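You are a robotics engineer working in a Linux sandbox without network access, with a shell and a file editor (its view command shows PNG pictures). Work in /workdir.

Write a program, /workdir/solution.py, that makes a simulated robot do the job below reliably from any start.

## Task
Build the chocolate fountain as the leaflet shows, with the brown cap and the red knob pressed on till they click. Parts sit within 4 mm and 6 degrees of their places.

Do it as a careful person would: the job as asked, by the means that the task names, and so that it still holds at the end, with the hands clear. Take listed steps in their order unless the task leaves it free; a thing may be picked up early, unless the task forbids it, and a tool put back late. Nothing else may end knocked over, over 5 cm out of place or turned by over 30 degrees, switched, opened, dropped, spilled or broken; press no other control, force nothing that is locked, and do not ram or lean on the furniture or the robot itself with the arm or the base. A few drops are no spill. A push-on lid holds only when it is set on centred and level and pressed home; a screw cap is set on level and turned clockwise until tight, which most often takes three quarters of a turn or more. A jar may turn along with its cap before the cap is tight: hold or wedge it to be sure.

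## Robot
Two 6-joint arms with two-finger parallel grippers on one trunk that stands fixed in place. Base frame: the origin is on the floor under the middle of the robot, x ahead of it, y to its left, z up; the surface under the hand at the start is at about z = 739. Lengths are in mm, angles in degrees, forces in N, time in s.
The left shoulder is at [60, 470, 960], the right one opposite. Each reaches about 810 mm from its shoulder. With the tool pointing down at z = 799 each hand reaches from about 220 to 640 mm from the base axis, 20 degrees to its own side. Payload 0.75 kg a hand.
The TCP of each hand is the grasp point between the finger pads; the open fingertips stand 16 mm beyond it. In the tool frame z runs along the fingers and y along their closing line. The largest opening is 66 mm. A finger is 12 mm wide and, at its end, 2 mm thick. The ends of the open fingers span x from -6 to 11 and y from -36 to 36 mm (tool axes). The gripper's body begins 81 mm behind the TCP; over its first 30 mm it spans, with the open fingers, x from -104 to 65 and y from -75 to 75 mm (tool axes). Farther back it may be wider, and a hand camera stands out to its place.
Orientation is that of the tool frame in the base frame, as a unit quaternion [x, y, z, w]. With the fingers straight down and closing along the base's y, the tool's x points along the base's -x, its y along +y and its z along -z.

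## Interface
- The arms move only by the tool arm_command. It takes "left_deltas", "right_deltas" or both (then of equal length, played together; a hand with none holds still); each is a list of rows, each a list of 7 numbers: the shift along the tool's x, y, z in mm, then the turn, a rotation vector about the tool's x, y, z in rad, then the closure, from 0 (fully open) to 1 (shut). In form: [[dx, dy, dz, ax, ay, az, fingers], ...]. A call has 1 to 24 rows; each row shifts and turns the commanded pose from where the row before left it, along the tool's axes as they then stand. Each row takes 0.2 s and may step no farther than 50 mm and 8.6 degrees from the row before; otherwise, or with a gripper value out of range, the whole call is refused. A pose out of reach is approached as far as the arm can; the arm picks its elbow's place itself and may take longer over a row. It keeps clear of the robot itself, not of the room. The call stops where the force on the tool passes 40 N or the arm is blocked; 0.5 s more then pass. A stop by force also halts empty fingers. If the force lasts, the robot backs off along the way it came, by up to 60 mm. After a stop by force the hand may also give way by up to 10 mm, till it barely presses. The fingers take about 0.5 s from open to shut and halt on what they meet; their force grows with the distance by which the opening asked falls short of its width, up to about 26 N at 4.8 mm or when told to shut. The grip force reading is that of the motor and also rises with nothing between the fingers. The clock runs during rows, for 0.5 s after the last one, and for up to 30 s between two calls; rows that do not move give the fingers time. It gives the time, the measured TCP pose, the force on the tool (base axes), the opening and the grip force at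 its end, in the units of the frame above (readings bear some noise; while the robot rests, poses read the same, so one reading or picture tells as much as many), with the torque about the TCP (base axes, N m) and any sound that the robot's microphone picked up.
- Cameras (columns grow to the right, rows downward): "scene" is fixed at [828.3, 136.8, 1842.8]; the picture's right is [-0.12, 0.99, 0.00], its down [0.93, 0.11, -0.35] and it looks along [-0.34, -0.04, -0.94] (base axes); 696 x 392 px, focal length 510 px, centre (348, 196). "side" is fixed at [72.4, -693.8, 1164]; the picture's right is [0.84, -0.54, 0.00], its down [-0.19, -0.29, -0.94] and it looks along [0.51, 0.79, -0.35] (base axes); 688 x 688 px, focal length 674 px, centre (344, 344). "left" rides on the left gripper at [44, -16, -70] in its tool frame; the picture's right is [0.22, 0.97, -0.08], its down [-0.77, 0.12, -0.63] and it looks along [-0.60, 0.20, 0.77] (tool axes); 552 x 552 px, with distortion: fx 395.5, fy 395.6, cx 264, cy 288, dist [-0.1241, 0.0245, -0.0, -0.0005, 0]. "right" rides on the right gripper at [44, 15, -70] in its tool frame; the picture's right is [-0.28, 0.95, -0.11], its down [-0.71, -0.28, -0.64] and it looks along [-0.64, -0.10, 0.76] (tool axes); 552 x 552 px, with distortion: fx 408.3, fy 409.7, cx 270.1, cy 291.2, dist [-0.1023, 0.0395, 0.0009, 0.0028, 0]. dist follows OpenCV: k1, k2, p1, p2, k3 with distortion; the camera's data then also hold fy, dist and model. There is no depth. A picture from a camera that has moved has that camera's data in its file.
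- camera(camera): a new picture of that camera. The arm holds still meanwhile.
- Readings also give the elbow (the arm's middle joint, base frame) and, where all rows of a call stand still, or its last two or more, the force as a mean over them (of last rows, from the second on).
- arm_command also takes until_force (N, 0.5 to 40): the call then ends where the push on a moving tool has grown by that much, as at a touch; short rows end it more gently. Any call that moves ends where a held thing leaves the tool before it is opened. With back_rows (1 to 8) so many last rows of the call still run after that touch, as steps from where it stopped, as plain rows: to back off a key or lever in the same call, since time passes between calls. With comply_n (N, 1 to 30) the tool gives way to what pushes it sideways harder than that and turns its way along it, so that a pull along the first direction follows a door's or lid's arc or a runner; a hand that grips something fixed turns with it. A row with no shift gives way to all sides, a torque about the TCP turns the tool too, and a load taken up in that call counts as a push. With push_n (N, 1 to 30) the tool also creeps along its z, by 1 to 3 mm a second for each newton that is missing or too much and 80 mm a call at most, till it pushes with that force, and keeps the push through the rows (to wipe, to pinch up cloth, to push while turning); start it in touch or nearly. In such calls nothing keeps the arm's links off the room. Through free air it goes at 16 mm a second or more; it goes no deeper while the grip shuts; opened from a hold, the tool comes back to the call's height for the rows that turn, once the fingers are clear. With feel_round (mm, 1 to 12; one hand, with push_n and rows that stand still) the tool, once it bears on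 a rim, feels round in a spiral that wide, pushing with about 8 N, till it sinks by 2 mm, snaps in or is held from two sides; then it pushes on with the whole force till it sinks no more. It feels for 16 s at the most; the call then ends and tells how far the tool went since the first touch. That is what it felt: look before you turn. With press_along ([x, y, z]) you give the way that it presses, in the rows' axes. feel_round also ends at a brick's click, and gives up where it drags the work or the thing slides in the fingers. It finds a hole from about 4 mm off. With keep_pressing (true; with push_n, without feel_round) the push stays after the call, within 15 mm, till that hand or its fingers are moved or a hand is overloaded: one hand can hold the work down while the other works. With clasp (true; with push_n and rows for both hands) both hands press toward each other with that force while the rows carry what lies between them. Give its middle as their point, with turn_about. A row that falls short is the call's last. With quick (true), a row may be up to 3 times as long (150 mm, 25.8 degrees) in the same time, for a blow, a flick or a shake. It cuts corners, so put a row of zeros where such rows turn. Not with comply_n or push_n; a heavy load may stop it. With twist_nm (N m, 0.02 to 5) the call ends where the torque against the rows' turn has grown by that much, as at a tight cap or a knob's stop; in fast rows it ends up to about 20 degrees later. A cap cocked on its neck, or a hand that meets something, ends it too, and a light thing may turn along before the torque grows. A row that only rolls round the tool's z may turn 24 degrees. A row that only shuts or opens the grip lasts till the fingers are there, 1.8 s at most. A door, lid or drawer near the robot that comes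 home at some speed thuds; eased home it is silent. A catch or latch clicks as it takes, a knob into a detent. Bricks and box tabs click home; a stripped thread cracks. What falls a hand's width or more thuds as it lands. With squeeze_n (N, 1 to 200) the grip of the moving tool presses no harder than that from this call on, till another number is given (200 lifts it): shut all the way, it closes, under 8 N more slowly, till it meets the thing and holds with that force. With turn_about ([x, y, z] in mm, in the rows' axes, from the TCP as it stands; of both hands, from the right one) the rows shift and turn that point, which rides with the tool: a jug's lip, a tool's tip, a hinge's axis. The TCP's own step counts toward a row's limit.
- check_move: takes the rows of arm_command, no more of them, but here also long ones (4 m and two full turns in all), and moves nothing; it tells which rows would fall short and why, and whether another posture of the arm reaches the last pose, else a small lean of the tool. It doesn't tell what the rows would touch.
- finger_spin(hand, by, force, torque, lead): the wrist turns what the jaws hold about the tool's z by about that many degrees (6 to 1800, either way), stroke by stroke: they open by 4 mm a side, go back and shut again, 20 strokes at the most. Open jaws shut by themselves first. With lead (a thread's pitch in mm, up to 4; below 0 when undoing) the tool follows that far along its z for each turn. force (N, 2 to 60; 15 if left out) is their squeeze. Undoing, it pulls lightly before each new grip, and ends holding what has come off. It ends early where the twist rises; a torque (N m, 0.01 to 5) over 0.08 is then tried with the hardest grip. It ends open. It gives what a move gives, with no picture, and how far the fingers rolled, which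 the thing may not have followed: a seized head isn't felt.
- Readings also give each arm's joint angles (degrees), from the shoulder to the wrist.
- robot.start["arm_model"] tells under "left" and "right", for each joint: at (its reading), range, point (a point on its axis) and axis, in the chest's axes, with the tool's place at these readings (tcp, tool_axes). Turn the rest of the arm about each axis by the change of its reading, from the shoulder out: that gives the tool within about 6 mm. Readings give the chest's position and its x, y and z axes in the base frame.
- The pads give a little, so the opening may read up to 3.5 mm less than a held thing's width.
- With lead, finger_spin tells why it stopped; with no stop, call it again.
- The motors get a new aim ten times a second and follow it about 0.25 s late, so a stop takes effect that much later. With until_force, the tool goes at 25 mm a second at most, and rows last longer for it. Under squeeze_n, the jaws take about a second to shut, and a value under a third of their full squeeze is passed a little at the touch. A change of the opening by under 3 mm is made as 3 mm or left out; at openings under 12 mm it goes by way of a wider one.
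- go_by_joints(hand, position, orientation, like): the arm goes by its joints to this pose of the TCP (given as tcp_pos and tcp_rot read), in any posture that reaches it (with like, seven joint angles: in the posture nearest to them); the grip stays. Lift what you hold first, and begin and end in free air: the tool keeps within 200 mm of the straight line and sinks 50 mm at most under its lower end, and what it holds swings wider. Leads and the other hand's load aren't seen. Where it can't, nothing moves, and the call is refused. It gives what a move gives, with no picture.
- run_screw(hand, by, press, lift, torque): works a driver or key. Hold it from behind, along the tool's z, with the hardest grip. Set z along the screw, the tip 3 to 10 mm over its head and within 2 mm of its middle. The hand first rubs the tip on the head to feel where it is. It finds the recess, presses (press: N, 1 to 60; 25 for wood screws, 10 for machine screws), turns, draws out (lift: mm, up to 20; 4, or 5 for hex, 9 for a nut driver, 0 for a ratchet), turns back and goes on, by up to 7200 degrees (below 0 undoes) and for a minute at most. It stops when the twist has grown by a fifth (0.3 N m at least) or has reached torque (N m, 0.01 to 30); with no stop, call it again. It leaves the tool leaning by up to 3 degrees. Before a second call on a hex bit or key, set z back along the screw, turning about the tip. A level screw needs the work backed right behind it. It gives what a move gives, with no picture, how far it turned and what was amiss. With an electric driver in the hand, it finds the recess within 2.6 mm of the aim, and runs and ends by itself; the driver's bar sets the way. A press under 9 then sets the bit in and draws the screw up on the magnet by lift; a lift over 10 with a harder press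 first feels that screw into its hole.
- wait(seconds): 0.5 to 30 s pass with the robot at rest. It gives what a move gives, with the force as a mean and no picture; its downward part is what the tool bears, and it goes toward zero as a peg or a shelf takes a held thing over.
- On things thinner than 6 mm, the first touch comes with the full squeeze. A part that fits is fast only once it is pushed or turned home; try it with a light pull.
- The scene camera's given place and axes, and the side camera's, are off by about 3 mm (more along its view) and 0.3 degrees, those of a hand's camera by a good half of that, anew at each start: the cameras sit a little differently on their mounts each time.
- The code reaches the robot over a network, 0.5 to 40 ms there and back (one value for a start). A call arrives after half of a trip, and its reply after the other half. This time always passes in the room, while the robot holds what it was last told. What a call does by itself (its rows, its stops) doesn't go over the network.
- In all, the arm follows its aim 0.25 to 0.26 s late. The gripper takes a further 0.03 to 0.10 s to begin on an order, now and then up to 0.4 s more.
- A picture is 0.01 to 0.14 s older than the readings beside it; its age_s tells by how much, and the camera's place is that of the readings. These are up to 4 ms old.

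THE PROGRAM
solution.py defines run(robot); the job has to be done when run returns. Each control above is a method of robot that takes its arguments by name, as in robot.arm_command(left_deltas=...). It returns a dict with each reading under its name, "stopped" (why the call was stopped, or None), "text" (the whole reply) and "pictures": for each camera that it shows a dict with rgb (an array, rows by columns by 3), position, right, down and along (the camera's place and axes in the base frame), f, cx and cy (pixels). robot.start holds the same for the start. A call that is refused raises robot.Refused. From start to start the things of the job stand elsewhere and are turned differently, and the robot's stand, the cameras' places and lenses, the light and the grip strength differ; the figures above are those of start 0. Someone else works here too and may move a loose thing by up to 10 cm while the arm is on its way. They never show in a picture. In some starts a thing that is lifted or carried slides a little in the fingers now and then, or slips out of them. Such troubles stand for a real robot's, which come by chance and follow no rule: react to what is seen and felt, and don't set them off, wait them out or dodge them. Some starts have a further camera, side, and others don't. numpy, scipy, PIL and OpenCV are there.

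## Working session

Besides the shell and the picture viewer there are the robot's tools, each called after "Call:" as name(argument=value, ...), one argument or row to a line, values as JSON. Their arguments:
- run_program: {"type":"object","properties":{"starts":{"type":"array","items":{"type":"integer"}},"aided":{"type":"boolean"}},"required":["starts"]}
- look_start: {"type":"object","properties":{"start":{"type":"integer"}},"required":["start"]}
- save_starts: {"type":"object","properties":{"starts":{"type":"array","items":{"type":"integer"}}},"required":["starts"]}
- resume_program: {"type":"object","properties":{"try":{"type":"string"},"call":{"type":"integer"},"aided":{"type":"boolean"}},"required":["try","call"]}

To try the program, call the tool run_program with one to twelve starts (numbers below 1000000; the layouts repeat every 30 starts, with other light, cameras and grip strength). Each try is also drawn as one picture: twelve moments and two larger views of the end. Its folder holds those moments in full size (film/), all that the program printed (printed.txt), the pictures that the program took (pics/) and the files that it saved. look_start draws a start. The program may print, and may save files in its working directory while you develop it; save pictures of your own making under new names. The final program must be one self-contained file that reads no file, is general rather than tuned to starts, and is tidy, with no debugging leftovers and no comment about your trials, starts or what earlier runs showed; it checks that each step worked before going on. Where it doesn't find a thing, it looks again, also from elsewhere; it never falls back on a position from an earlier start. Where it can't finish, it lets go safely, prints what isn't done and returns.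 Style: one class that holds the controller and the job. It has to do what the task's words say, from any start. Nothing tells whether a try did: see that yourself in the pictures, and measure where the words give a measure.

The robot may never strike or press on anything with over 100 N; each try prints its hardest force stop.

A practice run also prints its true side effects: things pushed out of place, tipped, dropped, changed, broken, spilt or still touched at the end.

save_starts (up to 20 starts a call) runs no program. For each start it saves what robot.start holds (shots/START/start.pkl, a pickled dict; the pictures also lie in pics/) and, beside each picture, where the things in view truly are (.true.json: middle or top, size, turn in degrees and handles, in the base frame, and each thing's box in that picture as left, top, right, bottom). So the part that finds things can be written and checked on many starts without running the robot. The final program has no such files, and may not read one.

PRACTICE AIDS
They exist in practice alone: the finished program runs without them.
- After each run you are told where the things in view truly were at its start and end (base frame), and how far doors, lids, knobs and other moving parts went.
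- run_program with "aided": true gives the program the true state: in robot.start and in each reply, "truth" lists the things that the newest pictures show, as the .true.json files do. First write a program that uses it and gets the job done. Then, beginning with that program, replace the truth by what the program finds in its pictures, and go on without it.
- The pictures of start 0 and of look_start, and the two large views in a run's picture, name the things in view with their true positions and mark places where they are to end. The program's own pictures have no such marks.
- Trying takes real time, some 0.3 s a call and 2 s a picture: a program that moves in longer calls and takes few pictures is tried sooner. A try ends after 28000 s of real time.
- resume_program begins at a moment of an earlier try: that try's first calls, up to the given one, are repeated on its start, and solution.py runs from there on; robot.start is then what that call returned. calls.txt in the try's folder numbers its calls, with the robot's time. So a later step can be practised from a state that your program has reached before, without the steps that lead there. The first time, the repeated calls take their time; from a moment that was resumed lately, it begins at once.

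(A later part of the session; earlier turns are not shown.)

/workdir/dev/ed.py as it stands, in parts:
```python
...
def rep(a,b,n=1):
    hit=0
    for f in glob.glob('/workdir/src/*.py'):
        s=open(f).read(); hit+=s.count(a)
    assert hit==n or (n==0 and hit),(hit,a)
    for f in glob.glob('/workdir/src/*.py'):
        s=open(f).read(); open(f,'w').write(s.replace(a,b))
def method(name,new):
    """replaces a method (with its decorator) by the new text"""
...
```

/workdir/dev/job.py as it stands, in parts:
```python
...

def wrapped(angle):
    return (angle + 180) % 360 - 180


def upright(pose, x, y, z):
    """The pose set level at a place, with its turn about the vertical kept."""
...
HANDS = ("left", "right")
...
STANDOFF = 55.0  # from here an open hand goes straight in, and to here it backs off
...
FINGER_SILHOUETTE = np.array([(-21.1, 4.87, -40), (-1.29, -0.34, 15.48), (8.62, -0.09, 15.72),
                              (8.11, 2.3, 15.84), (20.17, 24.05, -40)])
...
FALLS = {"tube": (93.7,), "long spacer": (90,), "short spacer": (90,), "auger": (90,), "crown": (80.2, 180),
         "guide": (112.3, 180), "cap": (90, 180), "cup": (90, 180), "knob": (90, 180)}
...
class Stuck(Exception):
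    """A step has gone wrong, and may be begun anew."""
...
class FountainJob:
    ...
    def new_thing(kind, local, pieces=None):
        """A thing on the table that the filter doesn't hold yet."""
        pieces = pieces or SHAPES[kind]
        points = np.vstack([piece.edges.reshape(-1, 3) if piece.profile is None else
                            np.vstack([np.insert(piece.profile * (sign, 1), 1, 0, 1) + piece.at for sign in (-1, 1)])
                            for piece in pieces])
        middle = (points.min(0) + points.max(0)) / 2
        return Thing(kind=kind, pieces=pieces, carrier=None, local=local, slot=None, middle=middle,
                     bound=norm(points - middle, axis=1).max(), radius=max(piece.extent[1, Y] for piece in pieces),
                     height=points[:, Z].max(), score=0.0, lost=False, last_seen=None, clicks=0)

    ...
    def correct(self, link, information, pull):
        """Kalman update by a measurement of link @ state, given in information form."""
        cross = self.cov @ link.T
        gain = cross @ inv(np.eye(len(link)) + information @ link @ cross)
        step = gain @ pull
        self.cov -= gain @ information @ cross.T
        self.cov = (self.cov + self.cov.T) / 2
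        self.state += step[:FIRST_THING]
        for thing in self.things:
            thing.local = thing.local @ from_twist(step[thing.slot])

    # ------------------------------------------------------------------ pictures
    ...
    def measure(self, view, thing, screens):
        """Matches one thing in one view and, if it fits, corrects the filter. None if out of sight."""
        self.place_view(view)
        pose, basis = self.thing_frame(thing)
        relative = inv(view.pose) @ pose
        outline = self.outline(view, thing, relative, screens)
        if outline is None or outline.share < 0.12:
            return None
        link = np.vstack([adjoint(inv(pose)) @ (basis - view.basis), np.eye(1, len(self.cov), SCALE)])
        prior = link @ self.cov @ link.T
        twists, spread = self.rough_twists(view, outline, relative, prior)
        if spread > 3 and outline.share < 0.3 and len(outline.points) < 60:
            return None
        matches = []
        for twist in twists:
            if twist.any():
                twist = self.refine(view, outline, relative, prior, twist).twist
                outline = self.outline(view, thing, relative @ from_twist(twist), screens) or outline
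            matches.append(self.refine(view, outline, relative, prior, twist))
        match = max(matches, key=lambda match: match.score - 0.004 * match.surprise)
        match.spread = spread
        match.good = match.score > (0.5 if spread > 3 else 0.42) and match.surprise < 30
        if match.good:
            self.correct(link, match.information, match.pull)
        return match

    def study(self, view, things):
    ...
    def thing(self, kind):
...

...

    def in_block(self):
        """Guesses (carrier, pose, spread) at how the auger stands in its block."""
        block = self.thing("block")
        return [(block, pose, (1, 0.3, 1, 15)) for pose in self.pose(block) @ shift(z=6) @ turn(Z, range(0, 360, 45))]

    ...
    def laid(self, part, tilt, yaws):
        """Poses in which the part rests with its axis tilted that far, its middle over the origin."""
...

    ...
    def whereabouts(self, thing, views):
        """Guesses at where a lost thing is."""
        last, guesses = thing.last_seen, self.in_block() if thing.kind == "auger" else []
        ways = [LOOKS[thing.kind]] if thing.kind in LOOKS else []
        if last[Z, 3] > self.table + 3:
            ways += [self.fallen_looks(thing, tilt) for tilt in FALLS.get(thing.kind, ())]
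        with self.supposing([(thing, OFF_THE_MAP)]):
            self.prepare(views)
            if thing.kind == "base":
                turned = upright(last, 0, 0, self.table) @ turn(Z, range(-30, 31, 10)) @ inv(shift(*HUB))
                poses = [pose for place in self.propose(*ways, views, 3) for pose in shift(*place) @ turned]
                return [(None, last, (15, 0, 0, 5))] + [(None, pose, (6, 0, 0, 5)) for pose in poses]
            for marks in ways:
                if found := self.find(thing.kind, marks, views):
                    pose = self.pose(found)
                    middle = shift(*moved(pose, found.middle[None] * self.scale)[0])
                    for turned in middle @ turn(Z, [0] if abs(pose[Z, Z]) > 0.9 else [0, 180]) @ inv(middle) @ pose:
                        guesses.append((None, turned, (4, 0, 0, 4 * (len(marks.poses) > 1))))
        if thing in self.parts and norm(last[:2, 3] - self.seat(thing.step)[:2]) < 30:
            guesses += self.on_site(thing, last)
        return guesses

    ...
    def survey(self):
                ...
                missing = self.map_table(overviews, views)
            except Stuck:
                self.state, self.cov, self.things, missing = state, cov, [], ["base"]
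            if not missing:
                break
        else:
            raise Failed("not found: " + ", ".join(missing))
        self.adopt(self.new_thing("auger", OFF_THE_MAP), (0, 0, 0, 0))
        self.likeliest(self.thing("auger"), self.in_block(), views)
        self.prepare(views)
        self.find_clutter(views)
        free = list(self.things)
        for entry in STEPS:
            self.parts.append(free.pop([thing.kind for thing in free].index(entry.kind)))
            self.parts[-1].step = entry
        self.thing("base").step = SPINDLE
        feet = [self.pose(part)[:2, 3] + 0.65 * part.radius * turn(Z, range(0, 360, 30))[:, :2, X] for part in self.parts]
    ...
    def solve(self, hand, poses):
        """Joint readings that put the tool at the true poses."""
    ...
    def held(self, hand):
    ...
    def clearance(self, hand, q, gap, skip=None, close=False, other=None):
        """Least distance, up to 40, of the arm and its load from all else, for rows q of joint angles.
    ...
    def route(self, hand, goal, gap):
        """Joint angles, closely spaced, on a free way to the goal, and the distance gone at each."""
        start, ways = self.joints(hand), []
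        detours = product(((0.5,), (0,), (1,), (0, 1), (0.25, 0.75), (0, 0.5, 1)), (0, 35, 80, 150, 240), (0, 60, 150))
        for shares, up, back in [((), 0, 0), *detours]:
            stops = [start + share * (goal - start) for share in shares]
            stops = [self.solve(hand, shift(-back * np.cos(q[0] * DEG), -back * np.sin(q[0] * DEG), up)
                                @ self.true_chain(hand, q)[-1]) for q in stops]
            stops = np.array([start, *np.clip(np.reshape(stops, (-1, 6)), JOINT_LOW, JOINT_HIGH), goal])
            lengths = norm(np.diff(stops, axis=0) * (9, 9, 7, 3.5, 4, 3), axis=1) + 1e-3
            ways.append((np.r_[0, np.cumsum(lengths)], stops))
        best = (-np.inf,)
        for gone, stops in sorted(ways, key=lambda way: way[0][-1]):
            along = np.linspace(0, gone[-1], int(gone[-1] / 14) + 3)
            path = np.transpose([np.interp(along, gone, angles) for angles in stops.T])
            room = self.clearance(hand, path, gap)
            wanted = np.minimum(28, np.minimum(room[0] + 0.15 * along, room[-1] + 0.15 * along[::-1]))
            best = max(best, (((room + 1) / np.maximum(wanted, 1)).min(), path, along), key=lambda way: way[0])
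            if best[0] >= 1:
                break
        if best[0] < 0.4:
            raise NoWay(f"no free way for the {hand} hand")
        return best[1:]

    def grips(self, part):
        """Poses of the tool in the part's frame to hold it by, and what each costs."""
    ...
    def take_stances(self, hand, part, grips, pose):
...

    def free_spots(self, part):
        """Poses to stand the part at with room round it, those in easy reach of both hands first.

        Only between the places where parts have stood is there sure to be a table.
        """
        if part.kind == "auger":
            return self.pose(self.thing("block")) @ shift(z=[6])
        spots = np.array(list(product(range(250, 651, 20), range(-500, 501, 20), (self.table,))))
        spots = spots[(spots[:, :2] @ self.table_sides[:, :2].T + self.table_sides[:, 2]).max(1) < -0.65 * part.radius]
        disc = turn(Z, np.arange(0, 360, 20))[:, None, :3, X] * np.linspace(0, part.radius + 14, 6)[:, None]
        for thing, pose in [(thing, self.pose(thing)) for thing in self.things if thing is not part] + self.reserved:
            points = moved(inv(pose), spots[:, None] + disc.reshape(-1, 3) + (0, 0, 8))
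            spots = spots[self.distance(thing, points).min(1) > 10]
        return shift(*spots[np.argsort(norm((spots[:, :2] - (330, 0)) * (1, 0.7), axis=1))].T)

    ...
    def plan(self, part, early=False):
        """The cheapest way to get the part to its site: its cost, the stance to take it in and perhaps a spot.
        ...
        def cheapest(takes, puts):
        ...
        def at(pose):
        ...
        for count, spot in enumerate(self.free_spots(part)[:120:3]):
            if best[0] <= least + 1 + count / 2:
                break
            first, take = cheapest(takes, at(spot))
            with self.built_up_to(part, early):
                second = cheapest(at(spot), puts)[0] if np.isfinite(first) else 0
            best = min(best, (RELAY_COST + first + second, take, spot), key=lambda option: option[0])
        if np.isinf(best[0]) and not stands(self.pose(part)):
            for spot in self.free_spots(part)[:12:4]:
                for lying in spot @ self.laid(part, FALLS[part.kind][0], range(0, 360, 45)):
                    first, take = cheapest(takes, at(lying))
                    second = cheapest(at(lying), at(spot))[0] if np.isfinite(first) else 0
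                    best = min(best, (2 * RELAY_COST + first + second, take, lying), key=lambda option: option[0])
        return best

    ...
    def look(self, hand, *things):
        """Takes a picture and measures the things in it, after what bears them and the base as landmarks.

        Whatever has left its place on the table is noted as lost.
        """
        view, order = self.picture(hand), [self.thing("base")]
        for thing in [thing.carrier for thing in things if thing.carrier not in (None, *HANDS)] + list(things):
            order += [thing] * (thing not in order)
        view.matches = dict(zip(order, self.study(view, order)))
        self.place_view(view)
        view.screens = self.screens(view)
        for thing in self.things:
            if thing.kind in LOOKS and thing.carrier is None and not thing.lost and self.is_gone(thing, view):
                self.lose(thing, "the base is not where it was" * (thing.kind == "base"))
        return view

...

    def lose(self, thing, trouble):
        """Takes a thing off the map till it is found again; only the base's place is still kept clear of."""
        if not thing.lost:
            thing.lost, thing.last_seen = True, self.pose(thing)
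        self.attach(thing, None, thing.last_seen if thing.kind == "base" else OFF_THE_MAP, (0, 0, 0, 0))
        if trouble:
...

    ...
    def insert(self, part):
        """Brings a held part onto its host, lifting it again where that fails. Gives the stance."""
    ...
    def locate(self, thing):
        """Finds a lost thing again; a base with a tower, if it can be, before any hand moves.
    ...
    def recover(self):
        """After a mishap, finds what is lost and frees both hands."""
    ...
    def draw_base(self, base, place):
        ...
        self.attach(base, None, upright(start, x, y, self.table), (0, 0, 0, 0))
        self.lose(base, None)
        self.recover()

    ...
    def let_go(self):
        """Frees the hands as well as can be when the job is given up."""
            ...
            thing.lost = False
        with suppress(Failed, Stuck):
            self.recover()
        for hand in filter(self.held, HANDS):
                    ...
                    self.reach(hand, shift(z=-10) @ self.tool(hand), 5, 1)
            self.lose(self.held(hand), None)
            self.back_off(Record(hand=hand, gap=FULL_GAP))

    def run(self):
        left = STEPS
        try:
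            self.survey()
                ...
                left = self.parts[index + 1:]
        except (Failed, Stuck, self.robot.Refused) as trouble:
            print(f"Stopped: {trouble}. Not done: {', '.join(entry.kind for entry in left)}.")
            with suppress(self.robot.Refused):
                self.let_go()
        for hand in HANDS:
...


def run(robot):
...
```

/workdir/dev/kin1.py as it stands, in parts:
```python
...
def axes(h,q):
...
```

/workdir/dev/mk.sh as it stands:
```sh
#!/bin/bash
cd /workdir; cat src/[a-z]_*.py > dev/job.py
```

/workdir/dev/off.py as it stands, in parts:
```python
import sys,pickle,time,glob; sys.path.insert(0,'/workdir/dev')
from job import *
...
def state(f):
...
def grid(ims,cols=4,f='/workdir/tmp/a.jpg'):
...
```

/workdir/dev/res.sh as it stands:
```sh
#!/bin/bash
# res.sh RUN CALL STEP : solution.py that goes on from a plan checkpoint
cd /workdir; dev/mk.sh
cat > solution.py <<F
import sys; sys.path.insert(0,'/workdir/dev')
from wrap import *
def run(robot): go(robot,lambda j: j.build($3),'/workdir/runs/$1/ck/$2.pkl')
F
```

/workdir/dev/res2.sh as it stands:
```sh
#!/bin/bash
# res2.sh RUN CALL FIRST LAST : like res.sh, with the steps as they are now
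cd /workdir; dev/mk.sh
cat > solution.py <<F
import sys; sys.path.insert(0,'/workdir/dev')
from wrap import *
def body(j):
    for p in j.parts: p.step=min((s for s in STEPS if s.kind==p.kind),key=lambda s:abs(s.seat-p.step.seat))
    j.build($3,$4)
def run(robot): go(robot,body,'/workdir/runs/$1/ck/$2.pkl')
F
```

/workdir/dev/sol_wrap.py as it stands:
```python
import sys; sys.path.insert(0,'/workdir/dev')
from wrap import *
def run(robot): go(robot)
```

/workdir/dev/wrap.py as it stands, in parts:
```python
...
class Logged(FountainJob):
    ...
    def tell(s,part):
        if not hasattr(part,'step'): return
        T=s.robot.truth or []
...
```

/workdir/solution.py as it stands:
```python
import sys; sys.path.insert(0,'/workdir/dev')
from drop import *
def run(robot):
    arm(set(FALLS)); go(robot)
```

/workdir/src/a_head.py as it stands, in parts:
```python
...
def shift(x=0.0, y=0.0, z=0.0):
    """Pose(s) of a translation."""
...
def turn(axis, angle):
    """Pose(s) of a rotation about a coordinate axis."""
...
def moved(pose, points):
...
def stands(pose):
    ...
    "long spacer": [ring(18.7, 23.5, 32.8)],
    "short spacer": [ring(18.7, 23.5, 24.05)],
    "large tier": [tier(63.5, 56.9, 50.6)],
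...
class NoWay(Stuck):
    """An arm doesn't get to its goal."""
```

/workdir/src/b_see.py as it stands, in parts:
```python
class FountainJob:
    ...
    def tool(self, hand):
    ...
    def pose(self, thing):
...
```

```bash
cd /workdir; python3 dev/lg.py 046:130 715 780 -v | grep -v "STUCK in" | cut -c1-420; grep -n "TRUE auger" runs/046_start130/log.txt | cut -c1-150
```

```text
CLOSE_ON @715 left auger
#717 l: auger -
#720 l: auger -
TRUE auger [374.8 346. 82.5] tilt 5 yaw 26 est [376.5 345. 82.6] tilt 1.7
PUT @720 auger
#723 l: auger -; tube -
#725 r: auger 0.83 sp6 su4 [7.8 5.1 1.9] [3.2 -3.2]; tube 0.88
#726 l: auger -; tube - (33.8|-8.7,-7.7) (29.5|-2.1,-3.3) (24.0|-1.2,0.9) (19.0|1.9,2.2) (13.9|0.4,-0.6)
#731 r: auger 0.81 sp1 su5 [-0.9 -0.1 0.1] [0.2 -0.4]; tube -
#732 l: auger -; tube -
#734 r: auger BAD 0.76 sp2 su35 [-4.1 0.8 0.] [-0.3 1.6]; tube -
#735 l: auger -; tube - (13.7|1.1,-0.9) (12.4|0.4,0.1) (9.5|0.8,-0.4) (9.0|-0.3,0.2) (5.7|-0.5,0.4)
#740 r: auger BAD 0.76 sp2 su34 [-4. 0.5 0.3] [-0.3 1.6]; tube -
#741 l: auger -; tube - (5.7|-0.5,0.4) (4.3|-1.2,0.4) (0.6|-1.3,-0.2) (-2.8|-0.8,-0.5) (-4.8|-1.2,-0.5) (-5.3|-1.3,-0.4) (-8.0|-1.,-0.7)
#748 r: auger 0.86 sp3 su8 [-3.7 4.4 -0.3] [1.2 1.6]; tube -
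#749 l: auger 0.81 sp3 su1 [0.3 -0.3 0.4] [-0.1 -0.1]; tube - (-8.1|2.2,-4.1) -> thread False
#754 l: auger -; tube -
#756 r: auger 0.73 sp4 su2 [0.8 -4.3 0.6] [-1.8 -0.3]; tube 0.93
#757 l: auger 0.81 sp2 su4 [-0.9 0.1 -0.5] [-0.1 0.2]; tube - (46.0|-2.6,4.) (39.5|1.,0.5) (37.0|1.2,0.8) (31.2|-0.7,1.) (23.4|-0.3,0.3) (16.3|0.3,-0.2) (15.9|0.5,-0.5) (15.6|0.3,0.1) (13.2|-0.4,0.5)
#766 r: auger 0.66 sp1 su19 [1.4 0.5 -0.3] [0.2 -0.2]; tube -
#767 l: auger 0.74; tube -
#769 r: auger 0.72 sp1 su14 [-2.3 0.3 0.2] [-0. 0.3]; tube -
#770 l: auger 0.80; tube - (12.9|-0.8,0.2) (5.1|1.,-1.2)
#772 r: auger 0.72 sp1 su7 [0.1 0.3 -0.1] [0. 0.]; tube -
#773 l: auger 0.80; tube - (5.0|1.,-1.3) (4.9|0.3,-0.9) (3.5|-0.5,-0.7) (-6.8|0.3,-1.1)
#777 r: auger 0.84 sp3 su9 [0.3 2.5 -1.] [0.7 0.]; tube -
#778 l: auger BAD 0.34 sp1 su13 [-0.2 0.2 -0.1] [0.3 -0.1]; tube - -> likeliest 0.43
SET_DOWN @779 auger
1572:  TRUE auger [369.8 345.   82.5] tilt 0 yaw 23 est [373.2 345.3  83.3] tilt 1.0
1598:  TRUE auger [372.8 346.    5.1] tilt 6 yaw 27 est [375.4 344.3   5.9] tilt 2.0
1626:  TRUE auger [374.8 346.   82.5] tilt 5 yaw 26 est [376.5 345.   82.6] tilt 1.7
```

```bash
cd /workdir && export OMP_NUM_THREADS=1; grep -n "^TAKE.*auger" runs/046_start130/log.txt runs/04[12]_*/log.txt runs/037*/log.txt | sed 's/log.txt:[0-9]*://; s/drop.*gap//' | cut -c1-110; cd dev; python3 - <<'EOF'
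from off import *
ims=[cv2.resize(cv2.imread('/workdir/runs/046_start130/ov/%d.jpg'%n),(480,480))[::-1,::-1] for n in (725,731,734,740,741,748,777,778,783)]
grid(ims,3)
EOF
```

```text
runs/046_start130/TAKE @674 auger hand=left cost=0.63 =33.70 tilt=60
runs/046_start130/TAKE @703 auger hand=left cost=1.07 =33.70 tilt=60
runs/041_start120/TAKE @673 auger hand=left cost=0.00 =33.70 tilt=30
runs/041_start121/TAKE @612 auger hand=left cost=0.59 =33.70 tilt=68
runs/041_start124/TAKE @678 auger hand=left cost=0.38 =33.70 tilt=53
runs/041_start127/TAKE @713 auger hand=left cost=0.15 =33.70 tilt=45
runs/041_start137/TAKE @713 auger hand=left cost=0.01 =33.70 tilt=30
runs/041_start141/TAKE @694 auger hand=left cost=0.01 =33.70 tilt=23
runs/041_start146/TAKE @693 auger hand=left cost=1.19 =33.70 tilt=90
runs/041_start149/TAKE @772 auger hand=left cost=0.00 =33.70 tilt=15
runs/042_start137/TAKE @765 auger hand=left cost=0.02 =33.70 tilt=38
runs/042_start144/TAKE @701 auger hand=left cost=0.01 =33.70 tilt=23
runs/042_start146/TAKE @698 auger hand=left cost=1.31 =33.70 tilt=90
runs/042_start149/TAKE @748 auger hand=left cost=0.00 =33.70 tilt=15
runs/037_start10/TAKE @786 auger hand=left cost=0.56 =33.70 tilt=60
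runs/037_start19/TAKE @630 auger hand=left cost=0.00 =33.70 tilt=15
runs/037_start22/TAKE @650 auger hand=left cost=0.10 =33.70 tilt=38
runs/037_start24/TAKE @805 auger hand=left cost=0.01 =33.70 tilt=30
runs/037_start25/TAKE @638 auger hand=left cost=0.29 =33.70 tilt=45
runs/037_start3/TAKE @702 auger hand=left cost=0.00 =33.70 tilt=23
runs/037_start5/TAKE @762 auger hand=left cost=0.00 =33.70 tilt=45
runs/037_start6/TAKE @668 auger hand=left cost=0.40 =33.70 tilt=53
```

View /workdir/tmp/a.jpg

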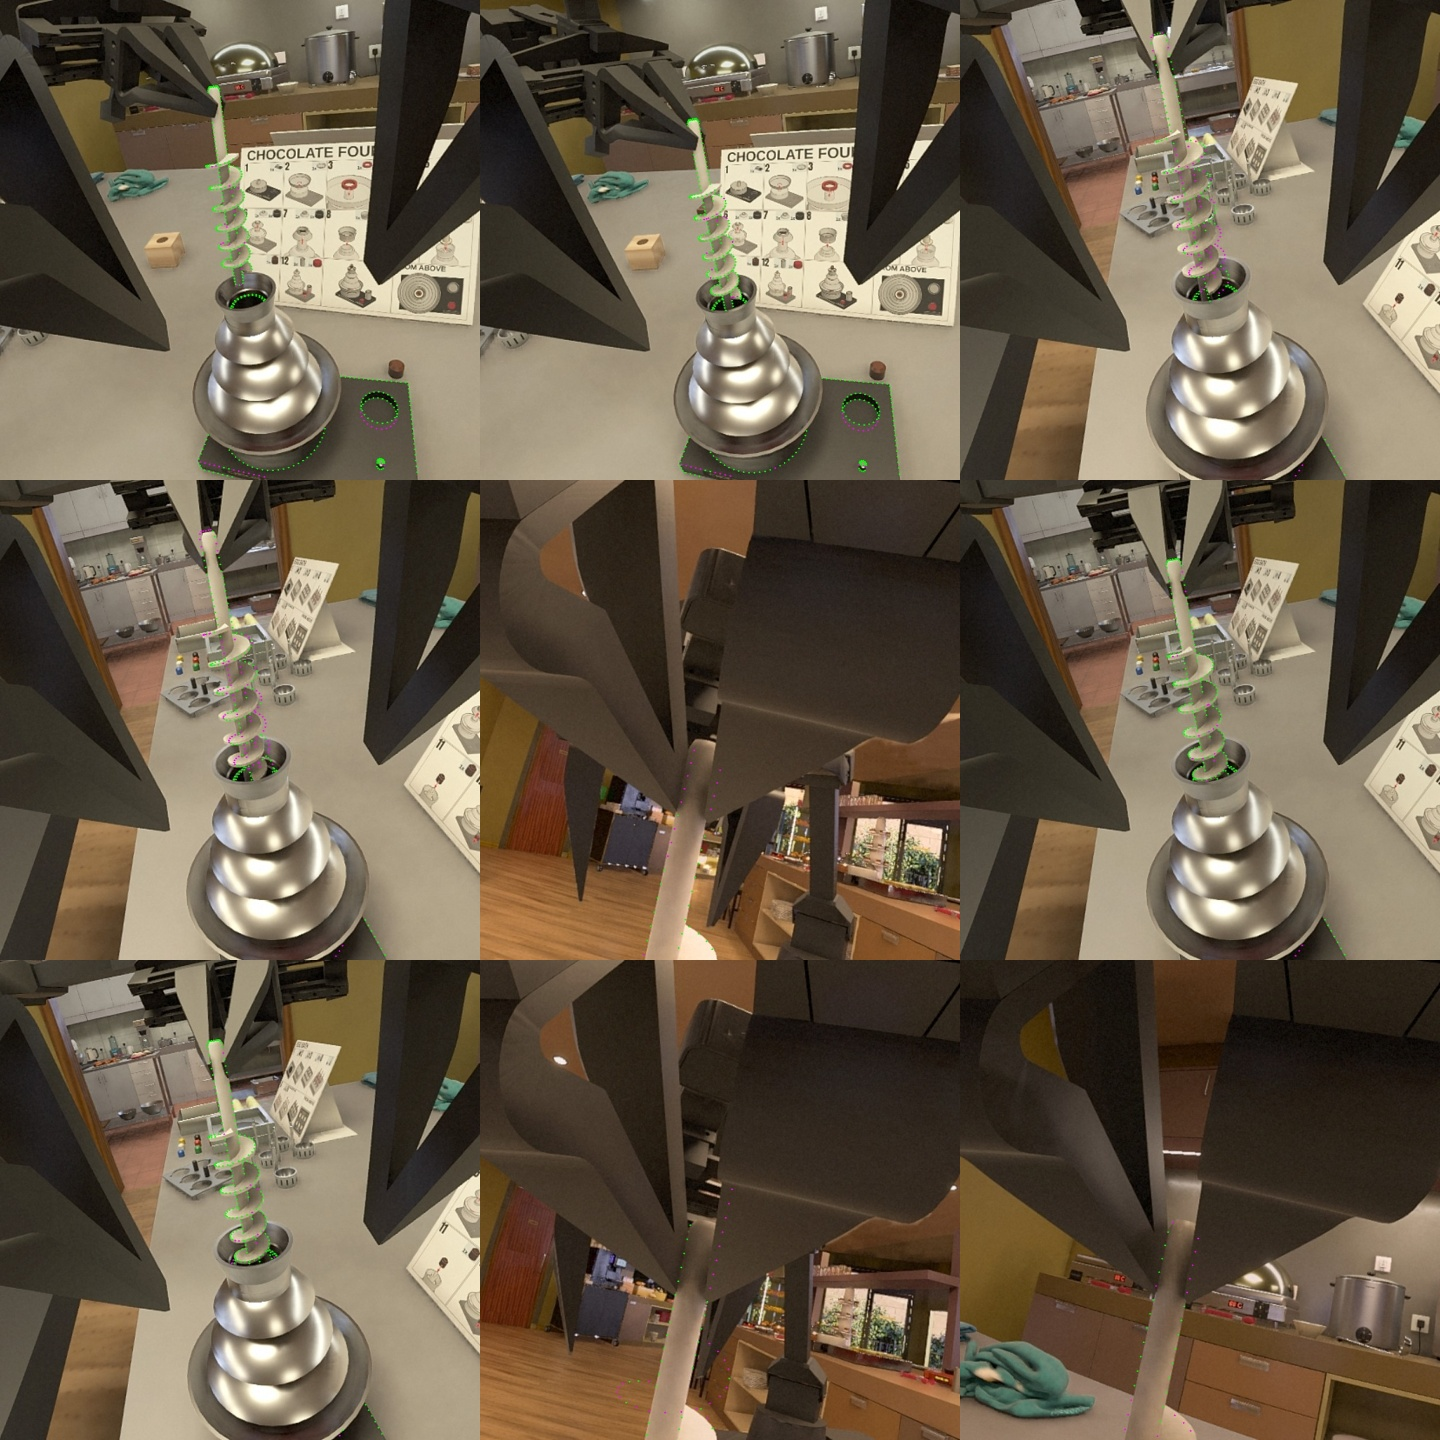

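```bash
cd /workdir && export OMP_NUM_THREADS=1; python3 - <<'EOF'
import sys; sys.path.insert(0,'/workdir/dev')
from ed import *
method("in_block",'''
    def in_block(self, play):
        """Guesses (carrier, pose, spread) at how the auger stands in its block."""
        block = self.thing("block")
        poses = self.pose(block) @ shift(z=6) @ turn(Z, range(0, 360, 45))
        return [(block, pose, (play, 0.3, play, 15)) for pose in poses]
''')
rep('self.in_block() if','self.in_block(3) if')
rep('self.in_block(), views','self.in_block(1), views')
rep('''        best = (-np.inf,)
        for gone, stops in sorted(ways, key=lambda way: way[0][-1]):
            along = np.linspace(0, gone[-1], int(gone[-1] / 14) + 3)
            path = np.transpose([np.interp(along, gone, angles) for angles in stops.T])
            room = self.clearance(hand, path, gap)
            wanted = np.minimum(28, np.minimum(room[0] + 0.15 * along, room[-1] + 0.15 * along[::-1]))
            best = max(best, (((room + 1) / np.maximum(wanted, 1)).min(), path, along), key=lambda way: way[0])
            if best[0] >= 1:
                break
        if best[0] < 0.4:
            raise NoWay(f"no free way for the {hand} hand")
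        return best[1:]
''','''        best = (-np.inf,)
        for close in (False, True):
            for gone, stops in sorted(ways, key=lambda way: way[0][-1]):
                along = np.linspace(0, gone[-1], int(gone[-1] / 14) + 3)
                path = np.transpose([np.interp(along, gone, angles) for angles in stops.T])
                room = self.clearance(hand, path, gap, close=close)
                wanted = np.minimum(28, np.minimum(room[0] + 0.15 * along, room[-1] + 0.15 * along[::-1]))
                best = max(best, (((room + 1) / np.maximum(wanted, 1)).min(), path, along), key=lambda way: way[0])
                if best[0] >= 1:
                    break
            if best[0] >= 0.4:
                return best[1:]
        raise NoWay(f"no free way for the {hand} hand")
''')
rep('''def free_spots(self, part):
        """Poses to stand the part at with room round it,''','''def free_spots(self, part, lying=False):
        """Places for the part with room round it,''')
rep('''        if part.kind == "auger":
            return self.pose(self.thing("block")) @ shift(z=[6])
''','''        if part.kind == "auger" and not lying:
            return self.pose(self.thing("block")) @ shift(z=[6])
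        size = part.bound if lying else part.radius
''')
rep(".max(1) < -0.65 * part.radius]",".max(1) < -0.65 * size]")
rep("np.linspace(0, part.radius + 14, 6)","np.linspace(0, size + 14, 6)")
rep('''            for spot in self.free_spots(part)[:12:4]:
                for lying in spot @ self.laid(part, FALLS[part.kind][0], range(0, 360, 45)):
                    first, take = cheapest(takes, at(lying))
                    second = cheapest(at(lying), at(spot))[0] if np.isfinite(first) else 0
''','''            for spot in self.free_spots(part, lying=True)[:12:4]:
                for lying in spot @ self.laid(part, FALLS[part.kind][0], range(0, 360, 45)):
                    first, take = cheapest(takes, at(lying))
                    second = cheapest(at(lying), at(spot))[0] if np.isfinite(first) else 0
''')
EOF
dev/mk.sh; for r in 125 129 131; do ls runs/046_start$r/ck | sort -n | tail -2 | tr '\n' ' '; done; cd dev; cat > t52.py <<'EOF'
from off import *
import os
for r,kind in ((125,'auger'),(129,'auger'),(131,'short spacer')):
    d='/workdir/runs/046_start%d/ck/'%r; j=state(d+'%d.pkl'%max(int(f[:-4]) for f in os.listdir(d)))
    p=[p for p in j.parts if p.kind==kind and not stands(j.pose(p))][0]; P=j.pose(p); print(r,P[:3,3],P[:3,2])
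    g,c=j.grips(p)
    for h in HANDS: print(h,np.array([s.cost for s in j.take_stances(h,p,g,P)]).round(0).tolist().__repr__().replace('inf','-').replace(', ',' '))
    t=time.time(); cost,st,spot=j.plan(p); print(cost,None if spot is None else spot[:3,2:].T.round(1).tolist(),time.time()-t)
    if st: print(len(j.route(st.hand,j.solve(st.hand,st.tool@shift(z=-STANDOFF)),st.gap)[0]))
EOF
python3 t52.py
```

```text
771.pkl 777.pkl 751.pkl 757.pkl 162.pkl 168.pkl 125 [648.17 325.52 747.46] [ 0.02 -1.   -0.  ]
left [- - - - - - - - - - - - - - - - - - - - - 0.0 1.0 2.0 29.0 - - - - - - - - - - - 2.0 1.0 0.0 0.0 0.0 0.0]
right [- - - - - - - - - - - - - - - - - - - - - - - - - - - - - - - - - - - - - - - - - -]
12.98799298464139 [[0.7, 0.7, 0.0], [350.7, 160.7, 747.5]] 5.212703466415405
36
129 [697.57 312.83 761.07] [-0.28 -0.96  0.  ]
left [- - - - - - - - - - - - - - - - - - - - - - - - - - - - - - - - - - - - - - - - - -]
right [- - - - - - - - - - - - - - - - - - - - - - - - - - - - - - - - - - - - - - - - - -]
inf None 1.8747093677520752Traceback (most recent call last):
  File "/workdir/dev/t52.py", line 9, in <module>
    if st: print(len(j.route(st.hand,j.solve(st.hand,st.tool@shift(z=-STANDOFF)),st.gap)[0]))
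                     ~~~~~~~^^^^^^^^^^^^^^^^^^^^^^^^^^^^^^^^^^^^^^^^^^^^^^^^^^^^^^^^^^^^
  File "/workdir/dev/job.py", line 1263, in route
    raise NoWay(f"no free way for the {hand} hand")
job.NoWay: no free way for the left hand
```

```bash
cd /workdir && export OMP_NUM_THREADS=1; python3 - <<'EOF'
import sys; sys.path.insert(0,'/workdir/dev')
from ed import *
method("grips",'''
    def grips(self, part):
        """Poses of the tool in the part's frame to hold it by, and what each costs; by either end if it has fallen."""
        entry, fallen = part.step, not stands(self.pose(part))
        radius, lean = entry.wall or (0, 0)
        tilts = range(-40, 41, 10) if entry.wall else range(-140, 141, 10) if fallen else np.arange(-60, 96, 7.5)
        tilts, sides = np.array(list(product(tilts, (-1, 1) if entry.wall else (0,)))).T
        grips = (shift(y=sides * radius * self.scale) @ turn(X, -sides * lean) @ turn(Y, 180 - tilts)
                 @ shift(-3.5, 0, -entry.pad))
        lowest = moved(grips, FINGER_SILHOUETTE[1:3])[..., Z].min(1)
        grips = shift(z=np.maximum(entry.grip * self.scale, entry.floor * self.scale + 1.5 - lowest)) @ grips
        costs = (tilts / 30 if entry.wall else (tilts - 15) / 45) ** 2
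        if fallen:
            return np.vstack([grips, shift(z=part.height * self.scale) @ turn(Y, 180) @ grips]), np.r_[costs, costs + 3]
        return grips, costs
''')
EOF
dev/mk.sh; cd dev; sed -i 's/if st: print/if np.isfinite(cost): print/' t52.py; python3 t52.py
```

```text
125 [648.17 325.52 747.46] [ 0.02 -1.   -0.  ]
left [- - - - - - - - - - - - - - - - - - - - - - - - - - - - - - - - - 1.0 0.0 0.0 0.0 0.0 1.0 14.0 - - - - - - - - 4.0 1.0 0.0 0.0 0.0 1.0 - - - -]
right [- - - - - - - - - - - - - - - - - - - - - - - - - - - - - - - - - - - - - - - - - - - - - - - - - - - - - - - - - -]
16.41207789804091 [[0.7, 0.7, 0.0], [350.7, 160.7, 747.5]] 7.241632461547852
36
129 [697.57 312.83 761.07] [-0.28 -0.96  0.  ]
left [- - - - - - - - - - - - - - - - - - - - - - - - - - - - - - - - - - - - - - - - - - - - - - - - - - - - - - - - - -]
right [- - - - - - - - - - - - - - - - - - - - - - - - - - - - - - - - - - - - - - - - - - - - - - - - - - - - - - - - - -]
inf None 2.407069206237793
131 [539.19 500.91 771.7 ] [-0.19  0.98  0.  ]
left [- 0.0 0.0 0.0 0.0 0.0 0.0 1.0 6.0 8.0 19.0 19.0 - - - - - - - 19.0 19.0 19.0 15.0 1.0 0.0 0.0 0.0 0.0 3.0 - 19.0 19.0 19.0 15.0 1.0 0.0 0.0 0.0 0.0 3.0 - - - - - - - - 0.0 0.0 0.0 0.0 0.0 0.0 1.0 6.0 8.0 19.0]
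right [- - - - - - - - - - - - - - - - - - - - - - - - - - - - - - - - - - - - - - - - - - - - - - - - - - - - - - - - - -]
20.358724665946976 None 4.551383972167969
69
```

```bash
cd /workdir && dev/res2.sh 046_start125 771 10 11
```

```text
(no output)
```

Call:
resume_program(
  try="046_start125",
  call=771,
  aided=true,
)

```text
start 125: the program ran to its end; ended at 1268 s after 122 calls; force stops 0; side effects: none; picture: runs/047_start125/film.png
truly, at the start (base frame, mm): fountain base middle [460.0, -32.0, 778.0], turned -80.0 degrees; fountain basin middle [385.0, 193.0, 751.0], turned -75.0 degrees; shaft seal middle [343.0, 382.0, 739.0], turned -23.0 degrees; tower tube middle [575.0, 191.0, 800.0], turned -140.0 degrees; long spacer middle [663.0, -337.0, 751.0], turned -166.0 degrees; large tier middle [357.0, -277.0, 748.0], turned 149.0 degrees; short spacer middle [406.0, 335.0, 746.0], turned -99.0 degrees; medium tier middle [445.0, -416.0, 748.0], turned -177.0 degrees; short spacer middle [476.0, 441.0, 746.0], turned 42.0 degrees; small tier middle [475.0, -240.0, 748.0], turned 121.0 degrees; tower crown middle [617.0, 316.0, 747.0], turned -25.0 degrees; white auger middle [732.0, 416.0, 824.0], turned 39.0 degrees; auger guide middle [332.0, 9.0, 749.0], turned 0.0 degrees; skewer cup middle [499.0, -325.0, 768.0], turned -40.0 degrees; auger cap middle [574.0, -51.0, 744.0], turned -82.0 degrees; switch knob middle [320.0, -149.0, 743.0], turned 166.0 degrees
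truly, at the end (base frame, mm): fountain base middle [448.0, -59.0, 778.0], turned -78.0 degrees; fountain basin middle [439.0, -16.0, 812.0], turned -125.0 degrees; shaft seal middle [438.0, -14.0, 804.0], turned 171.0 degrees; tower tube middle [438.0, -15.0, 874.0], turned -64.0 degrees; long spacer middle [438.0, -14.0, 830.0], turned -93.0 degrees; large tier middle [438.0, -15.0, 845.0], turned -152.0 degrees; short spacer middle [438.0, -15.0, 908.0], turned -14.0 degrees; medium tier middle [439.0, -15.0, 882.0], turned -33.0 degrees; short spacer middle [439.0, -15.0, 871.0], turned -101.0 degrees; small tier middle [438.0, -15.0, 919.0], turned 175.0 degrees; tower crown middle [437.0, -14.0, 945.0], turned 103.0 degrees; white auger middle [439.0, -15.0, 893.0], turned 124.0 degrees; auger guide middle [332.0, 9.0, 749.0], turned 0.0 degrees; skewer cup middle [499.0, -325.0, 768.0], turned -40.0 degrees; auger cap middle [331.0, -59.0, 744.0], turned -174.0 degrees; switch knob middle [320.0, -149.0, 743.0], turned 166.0 degrees
The auger: it is not where it was.
CHECK off 260.6 0 cap tilt 0.8 1 large tier unseen clicks 0
```

```bash
cd /workdir && rm -rf runs/04[1-7]_*/pics runs/04[1-4]_*/ov && dev/mk.sh && awk 'length>120{print FILENAME":"FNR": "length": "$0}' src/*.py | cut -c1-200; python3 -m pyflakes dev/job.py 2>&1 | head -5; python3 - <<'EOF'
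import ast,re,collections
s=open('/workdir/dev/job.py').read(); t=ast.parse(s)
words=collections.Counter(re.findall(r'\w+',s))
for n in ast.walk(t):
    if isinstance(n,ast.FunctionDef):
        if words[n.name]<2: print('unused def',n.name)
        st={x.id for x in ast.walk(n) if isinstance(x,ast.Name) and isinstance(x.ctx,ast.Store)}|{a.arg for a in n.args.args}
        ld={x.id for x in ast.walk(n) if isinstance(x,ast.Name) and isinstance(x.ctx,ast.Load)}
        if st-ld-{'_'} and n.name!='step': print('unused in',n.name,st-ld-{'_'})
for n in t.body:
    if isinstance(n,ast.Assign):
        for x in ast.walk(n.targets[0]):
            if isinstance(x,ast.Name) and words[x.id]<2: print('unused const',x.id)
print([n.name for n in ast.walk(t) if isinstance(n,ast.FunctionDef) and not ast.get_docstring(n)])
print(len(s.split('\n')))
EOF
grep -n "#" dev/job.py | grep -v -- "-----" | cut -c1-150
```

```text
src/c_find.py:354: 122:         feet = [self.pose(part)[:2, 3] + 0.65 * part.radius * turn(Z, range(0, 360, 30))[:, :2, X] for part in self.parts]
python3.13: No module named pyflakes
unused def wrapped
unused def __init__
['from_twist', 'to_twist', 'moved', 'unit', 'wrapped', 'stands', 'ring', 'tier', 'box', 'run', '__init__', 'joints', 'read_pose', 'foot_error', 'true_chain', 'tool', 'eye', 'scale', 'table', 'thing_frame', 'pose', 'adopt', 'snapshot', 'restore', 'change_posture', 'rays', 'in_frame', 'finger_poses', 'square', 'thing', 'picture', 'study_all', 'add_clutter', 'piece_distance', 'held', 'take_stances', 'put_stances', 'built_up_to', 'gap', 'set_gap', 'park', 'close_on', 'drift', 'back_off', 'install', 'run', 'add_line', 'try_out', 'costs_at', 'cheapest', 'at']
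2155
120:# The arms.
130:SAG = 7.0  # the tool comes to rest about this far under its command
131:PLAY = np.array([0.19, 0.52, 0.22, 0, 0, 0])  # friction holds a joint till its command is this far ahead
132:STIFFNESS = np.array([5000, 4700, 2700, 1500, 3000, 1500])  # N mm for each degree
133:LEEWAY = np.r_[0.3, 0.3, 0.7, np.array([0.6, 0.6, 1.2]) * DEG]  # errors of a fine move that weigh alike
134:STANDOFF = 55.0  # from here an open hand goes straight in, and to here it backs off
135:MARGIN = 4.0  # the least room that a working hand keeps round its body
136:TOUCH, FULL_PUSH = 8.0, 34.0  # upward forces on the tool
137:RELAY_COST = 5.0  # what setting a part down and taking it anew weighs against strained postures
139:# The gripper in the tool frame; a finger's y counts outwards from its pad.
155:# How far the readings may be off: joints, arm base, camera mount, and a rest
156:# that changes with the posture.
166:# The things at their nominal size, each standing on z = 0.
207:GRID_CORNER, GRID_SHAPE = np.array([150.0, -700.0]), (390, 740)  # the table in cells of 2 mm
225:# The tilts at which a dropped part may come to rest, other than upright.
229:# Where each hand looks over the table from: x, y on its own side, and the tool's outward tilt.
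233:CLUTTER_HEIGHT = 110.0  # things that are not of this job are taken to be so tall
268:SPINDLE = step("base", 28.7, 77, 0, floor=68)  # how the base is held to slide it
269:TRAIL = 0.18  # degrees that the base turns for each mm that its spindle is drawn sideways
270:DRIFT = step("short spacer", 47, 13, 74.85, "seal", 9.55, floor=1, hover=12, depth=-1, press=23)  # presses the seal
```

```bash
cd /workdir && cat > tmp/e4.py <<'EOF'
import sys,re,glob; sys.path.insert(0,'/workdir/dev')
from ed import *
rep('''def wrapped(angle):
    return (angle + 180) % 360 - 180


''','')
rep('''        feet = [self.pose(part)[:2, 3] + 0.65 * part.radius * turn(Z, range(0, 360, 30))[:, :2, X] for part in self.parts]
''','''        circle = turn(Z, range(0, 360, 30))[:, :2, X]
        feet = [self.pose(part)[:2, 3] + 0.65 * part.radius * circle for part in self.parts]
''')
rep('''            self.correct(link, match.information, match.pull)
        return match.score > 0.7
''','''            self.correct(link, match.information, match.pull)
''')
rep('''"the base is not where it was" * (thing.kind == "base"))''','''"the base is not where it was" if thing.kind == "base" else None)''')
rep("def lose(self, thing, trouble):","def lose(self, thing, trouble=None):")
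rep("self.lose(base, None)","self.lose(base)")
rep("self.lose(self.held(hand), None)","self.lose(self.held(hand))")
rep('''is still kept clear of."""''','''is still kept clear of.

        With a trouble, it raises Stuck.
        """''')
rep("score=0.0, lost=False,","step=None, score=0.0, lost=False,")
rep('''        for thing in self.things:
            if thing.lost:
                self.locate(thing)''','''        for thing in 2 * self.things:
            if thing.lost:
                self.locate(thing)''')
rep("except (Failed, Stuck, self.robot.Refused) as trouble:","except Exception as trouble:  # whatever it is, the hands must let go")
rep("with suppress(self.robot.Refused):\n                self.let_go()","with suppress(Exception):\n                self.let_go()")
rep("with suppress(Failed, Stuck):\n            self.recover()","with suppress(Exception):\n            self.recover()")
docs={'stands':"Whether a thing at this pose is the right way up.",
'moved':"The points carried by the pose(s).",
'joints':"The six joint angles of an arm, with the signs that the chain takes.",
'read_pose':"The tool's pose as the arm reads it.",
'true_chain':"The chain's frames with the errors of the readings worked in.",
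'adopt':"Takes a thing into the filter.",
'change_posture':"Lets the posture's own error fade as the arm goes on to q.",
'rays':"Directions of pixels in the base's axes.",
'square':"A grid of level shifts.",
'add_clutter':"Maps something unknown as a post to keep clear of.",
'take_stances':"Stances to lift the part from the pose, or to set it down there.",
'put_stances':"Stances to set the part in at its site.",
'built_up_to':"Supposes, if wanted, that all parts before this one are in their places.",
'close_on':"Shuts the fingers; from now on the part rides on the hand.",
'drift':"Presses the seal home with the spacer, and puts that back.",
'back_off':"Opens the fingers and draws the hand straight back.",
'install':"Does the part's step of the leaflet.",
}
for f in glob.glob('/workdir/src/*.py'):
    s=open(f).read()
    for k,v in docs.items():
        s=re.sub(r'^( *)(def %s\(.*\):\n)'%k,lambda m:m.group(0)+m.group(1)+'    """%s"""\n'%v,s,flags=re.M)
    open(f,'w').write(s)
rep('''    def run(self):
''','''    def run(self):
        """Does the whole job, or as much of it as can be done, and parks the hands."""
''')
EOF
python3 tmp/e4.py && dev/mk.sh && awk 'length>120' dev/job.py; sed -i "s/if not hasattr(part,'step'): return/if not getattr(part,'step',None): return/" dev/wrap.py; cp dev/sol_wrap.py solution.py; rm -rf tmp/src_ctx9; cp -r src tmp/src_ctx9; cd dev; OMP_NUM_THREADS=1 python3 t52.py | cut -c1-80 | tail -2
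```

```text
20.358724665946976 None 5.868509292602539
69
```

```bash
cd /workdir && cp dev/job.py solution.py && python3 -c "import solution" && rm -rf __pycache__ && ls runs/046_start132 runs/036_start43 && md5sum solution.py
```

```text
runs/036_start43:
calls.txt
film
film.png
pics
printed.txt
solution.py

runs/046_start132:
calls.txt
ck
end.pkl
film
film.png
log.txt
ov
printed.txt
solution.py
de037cb42149cb4e9c2f7969a98ce0a4  solution.py
```

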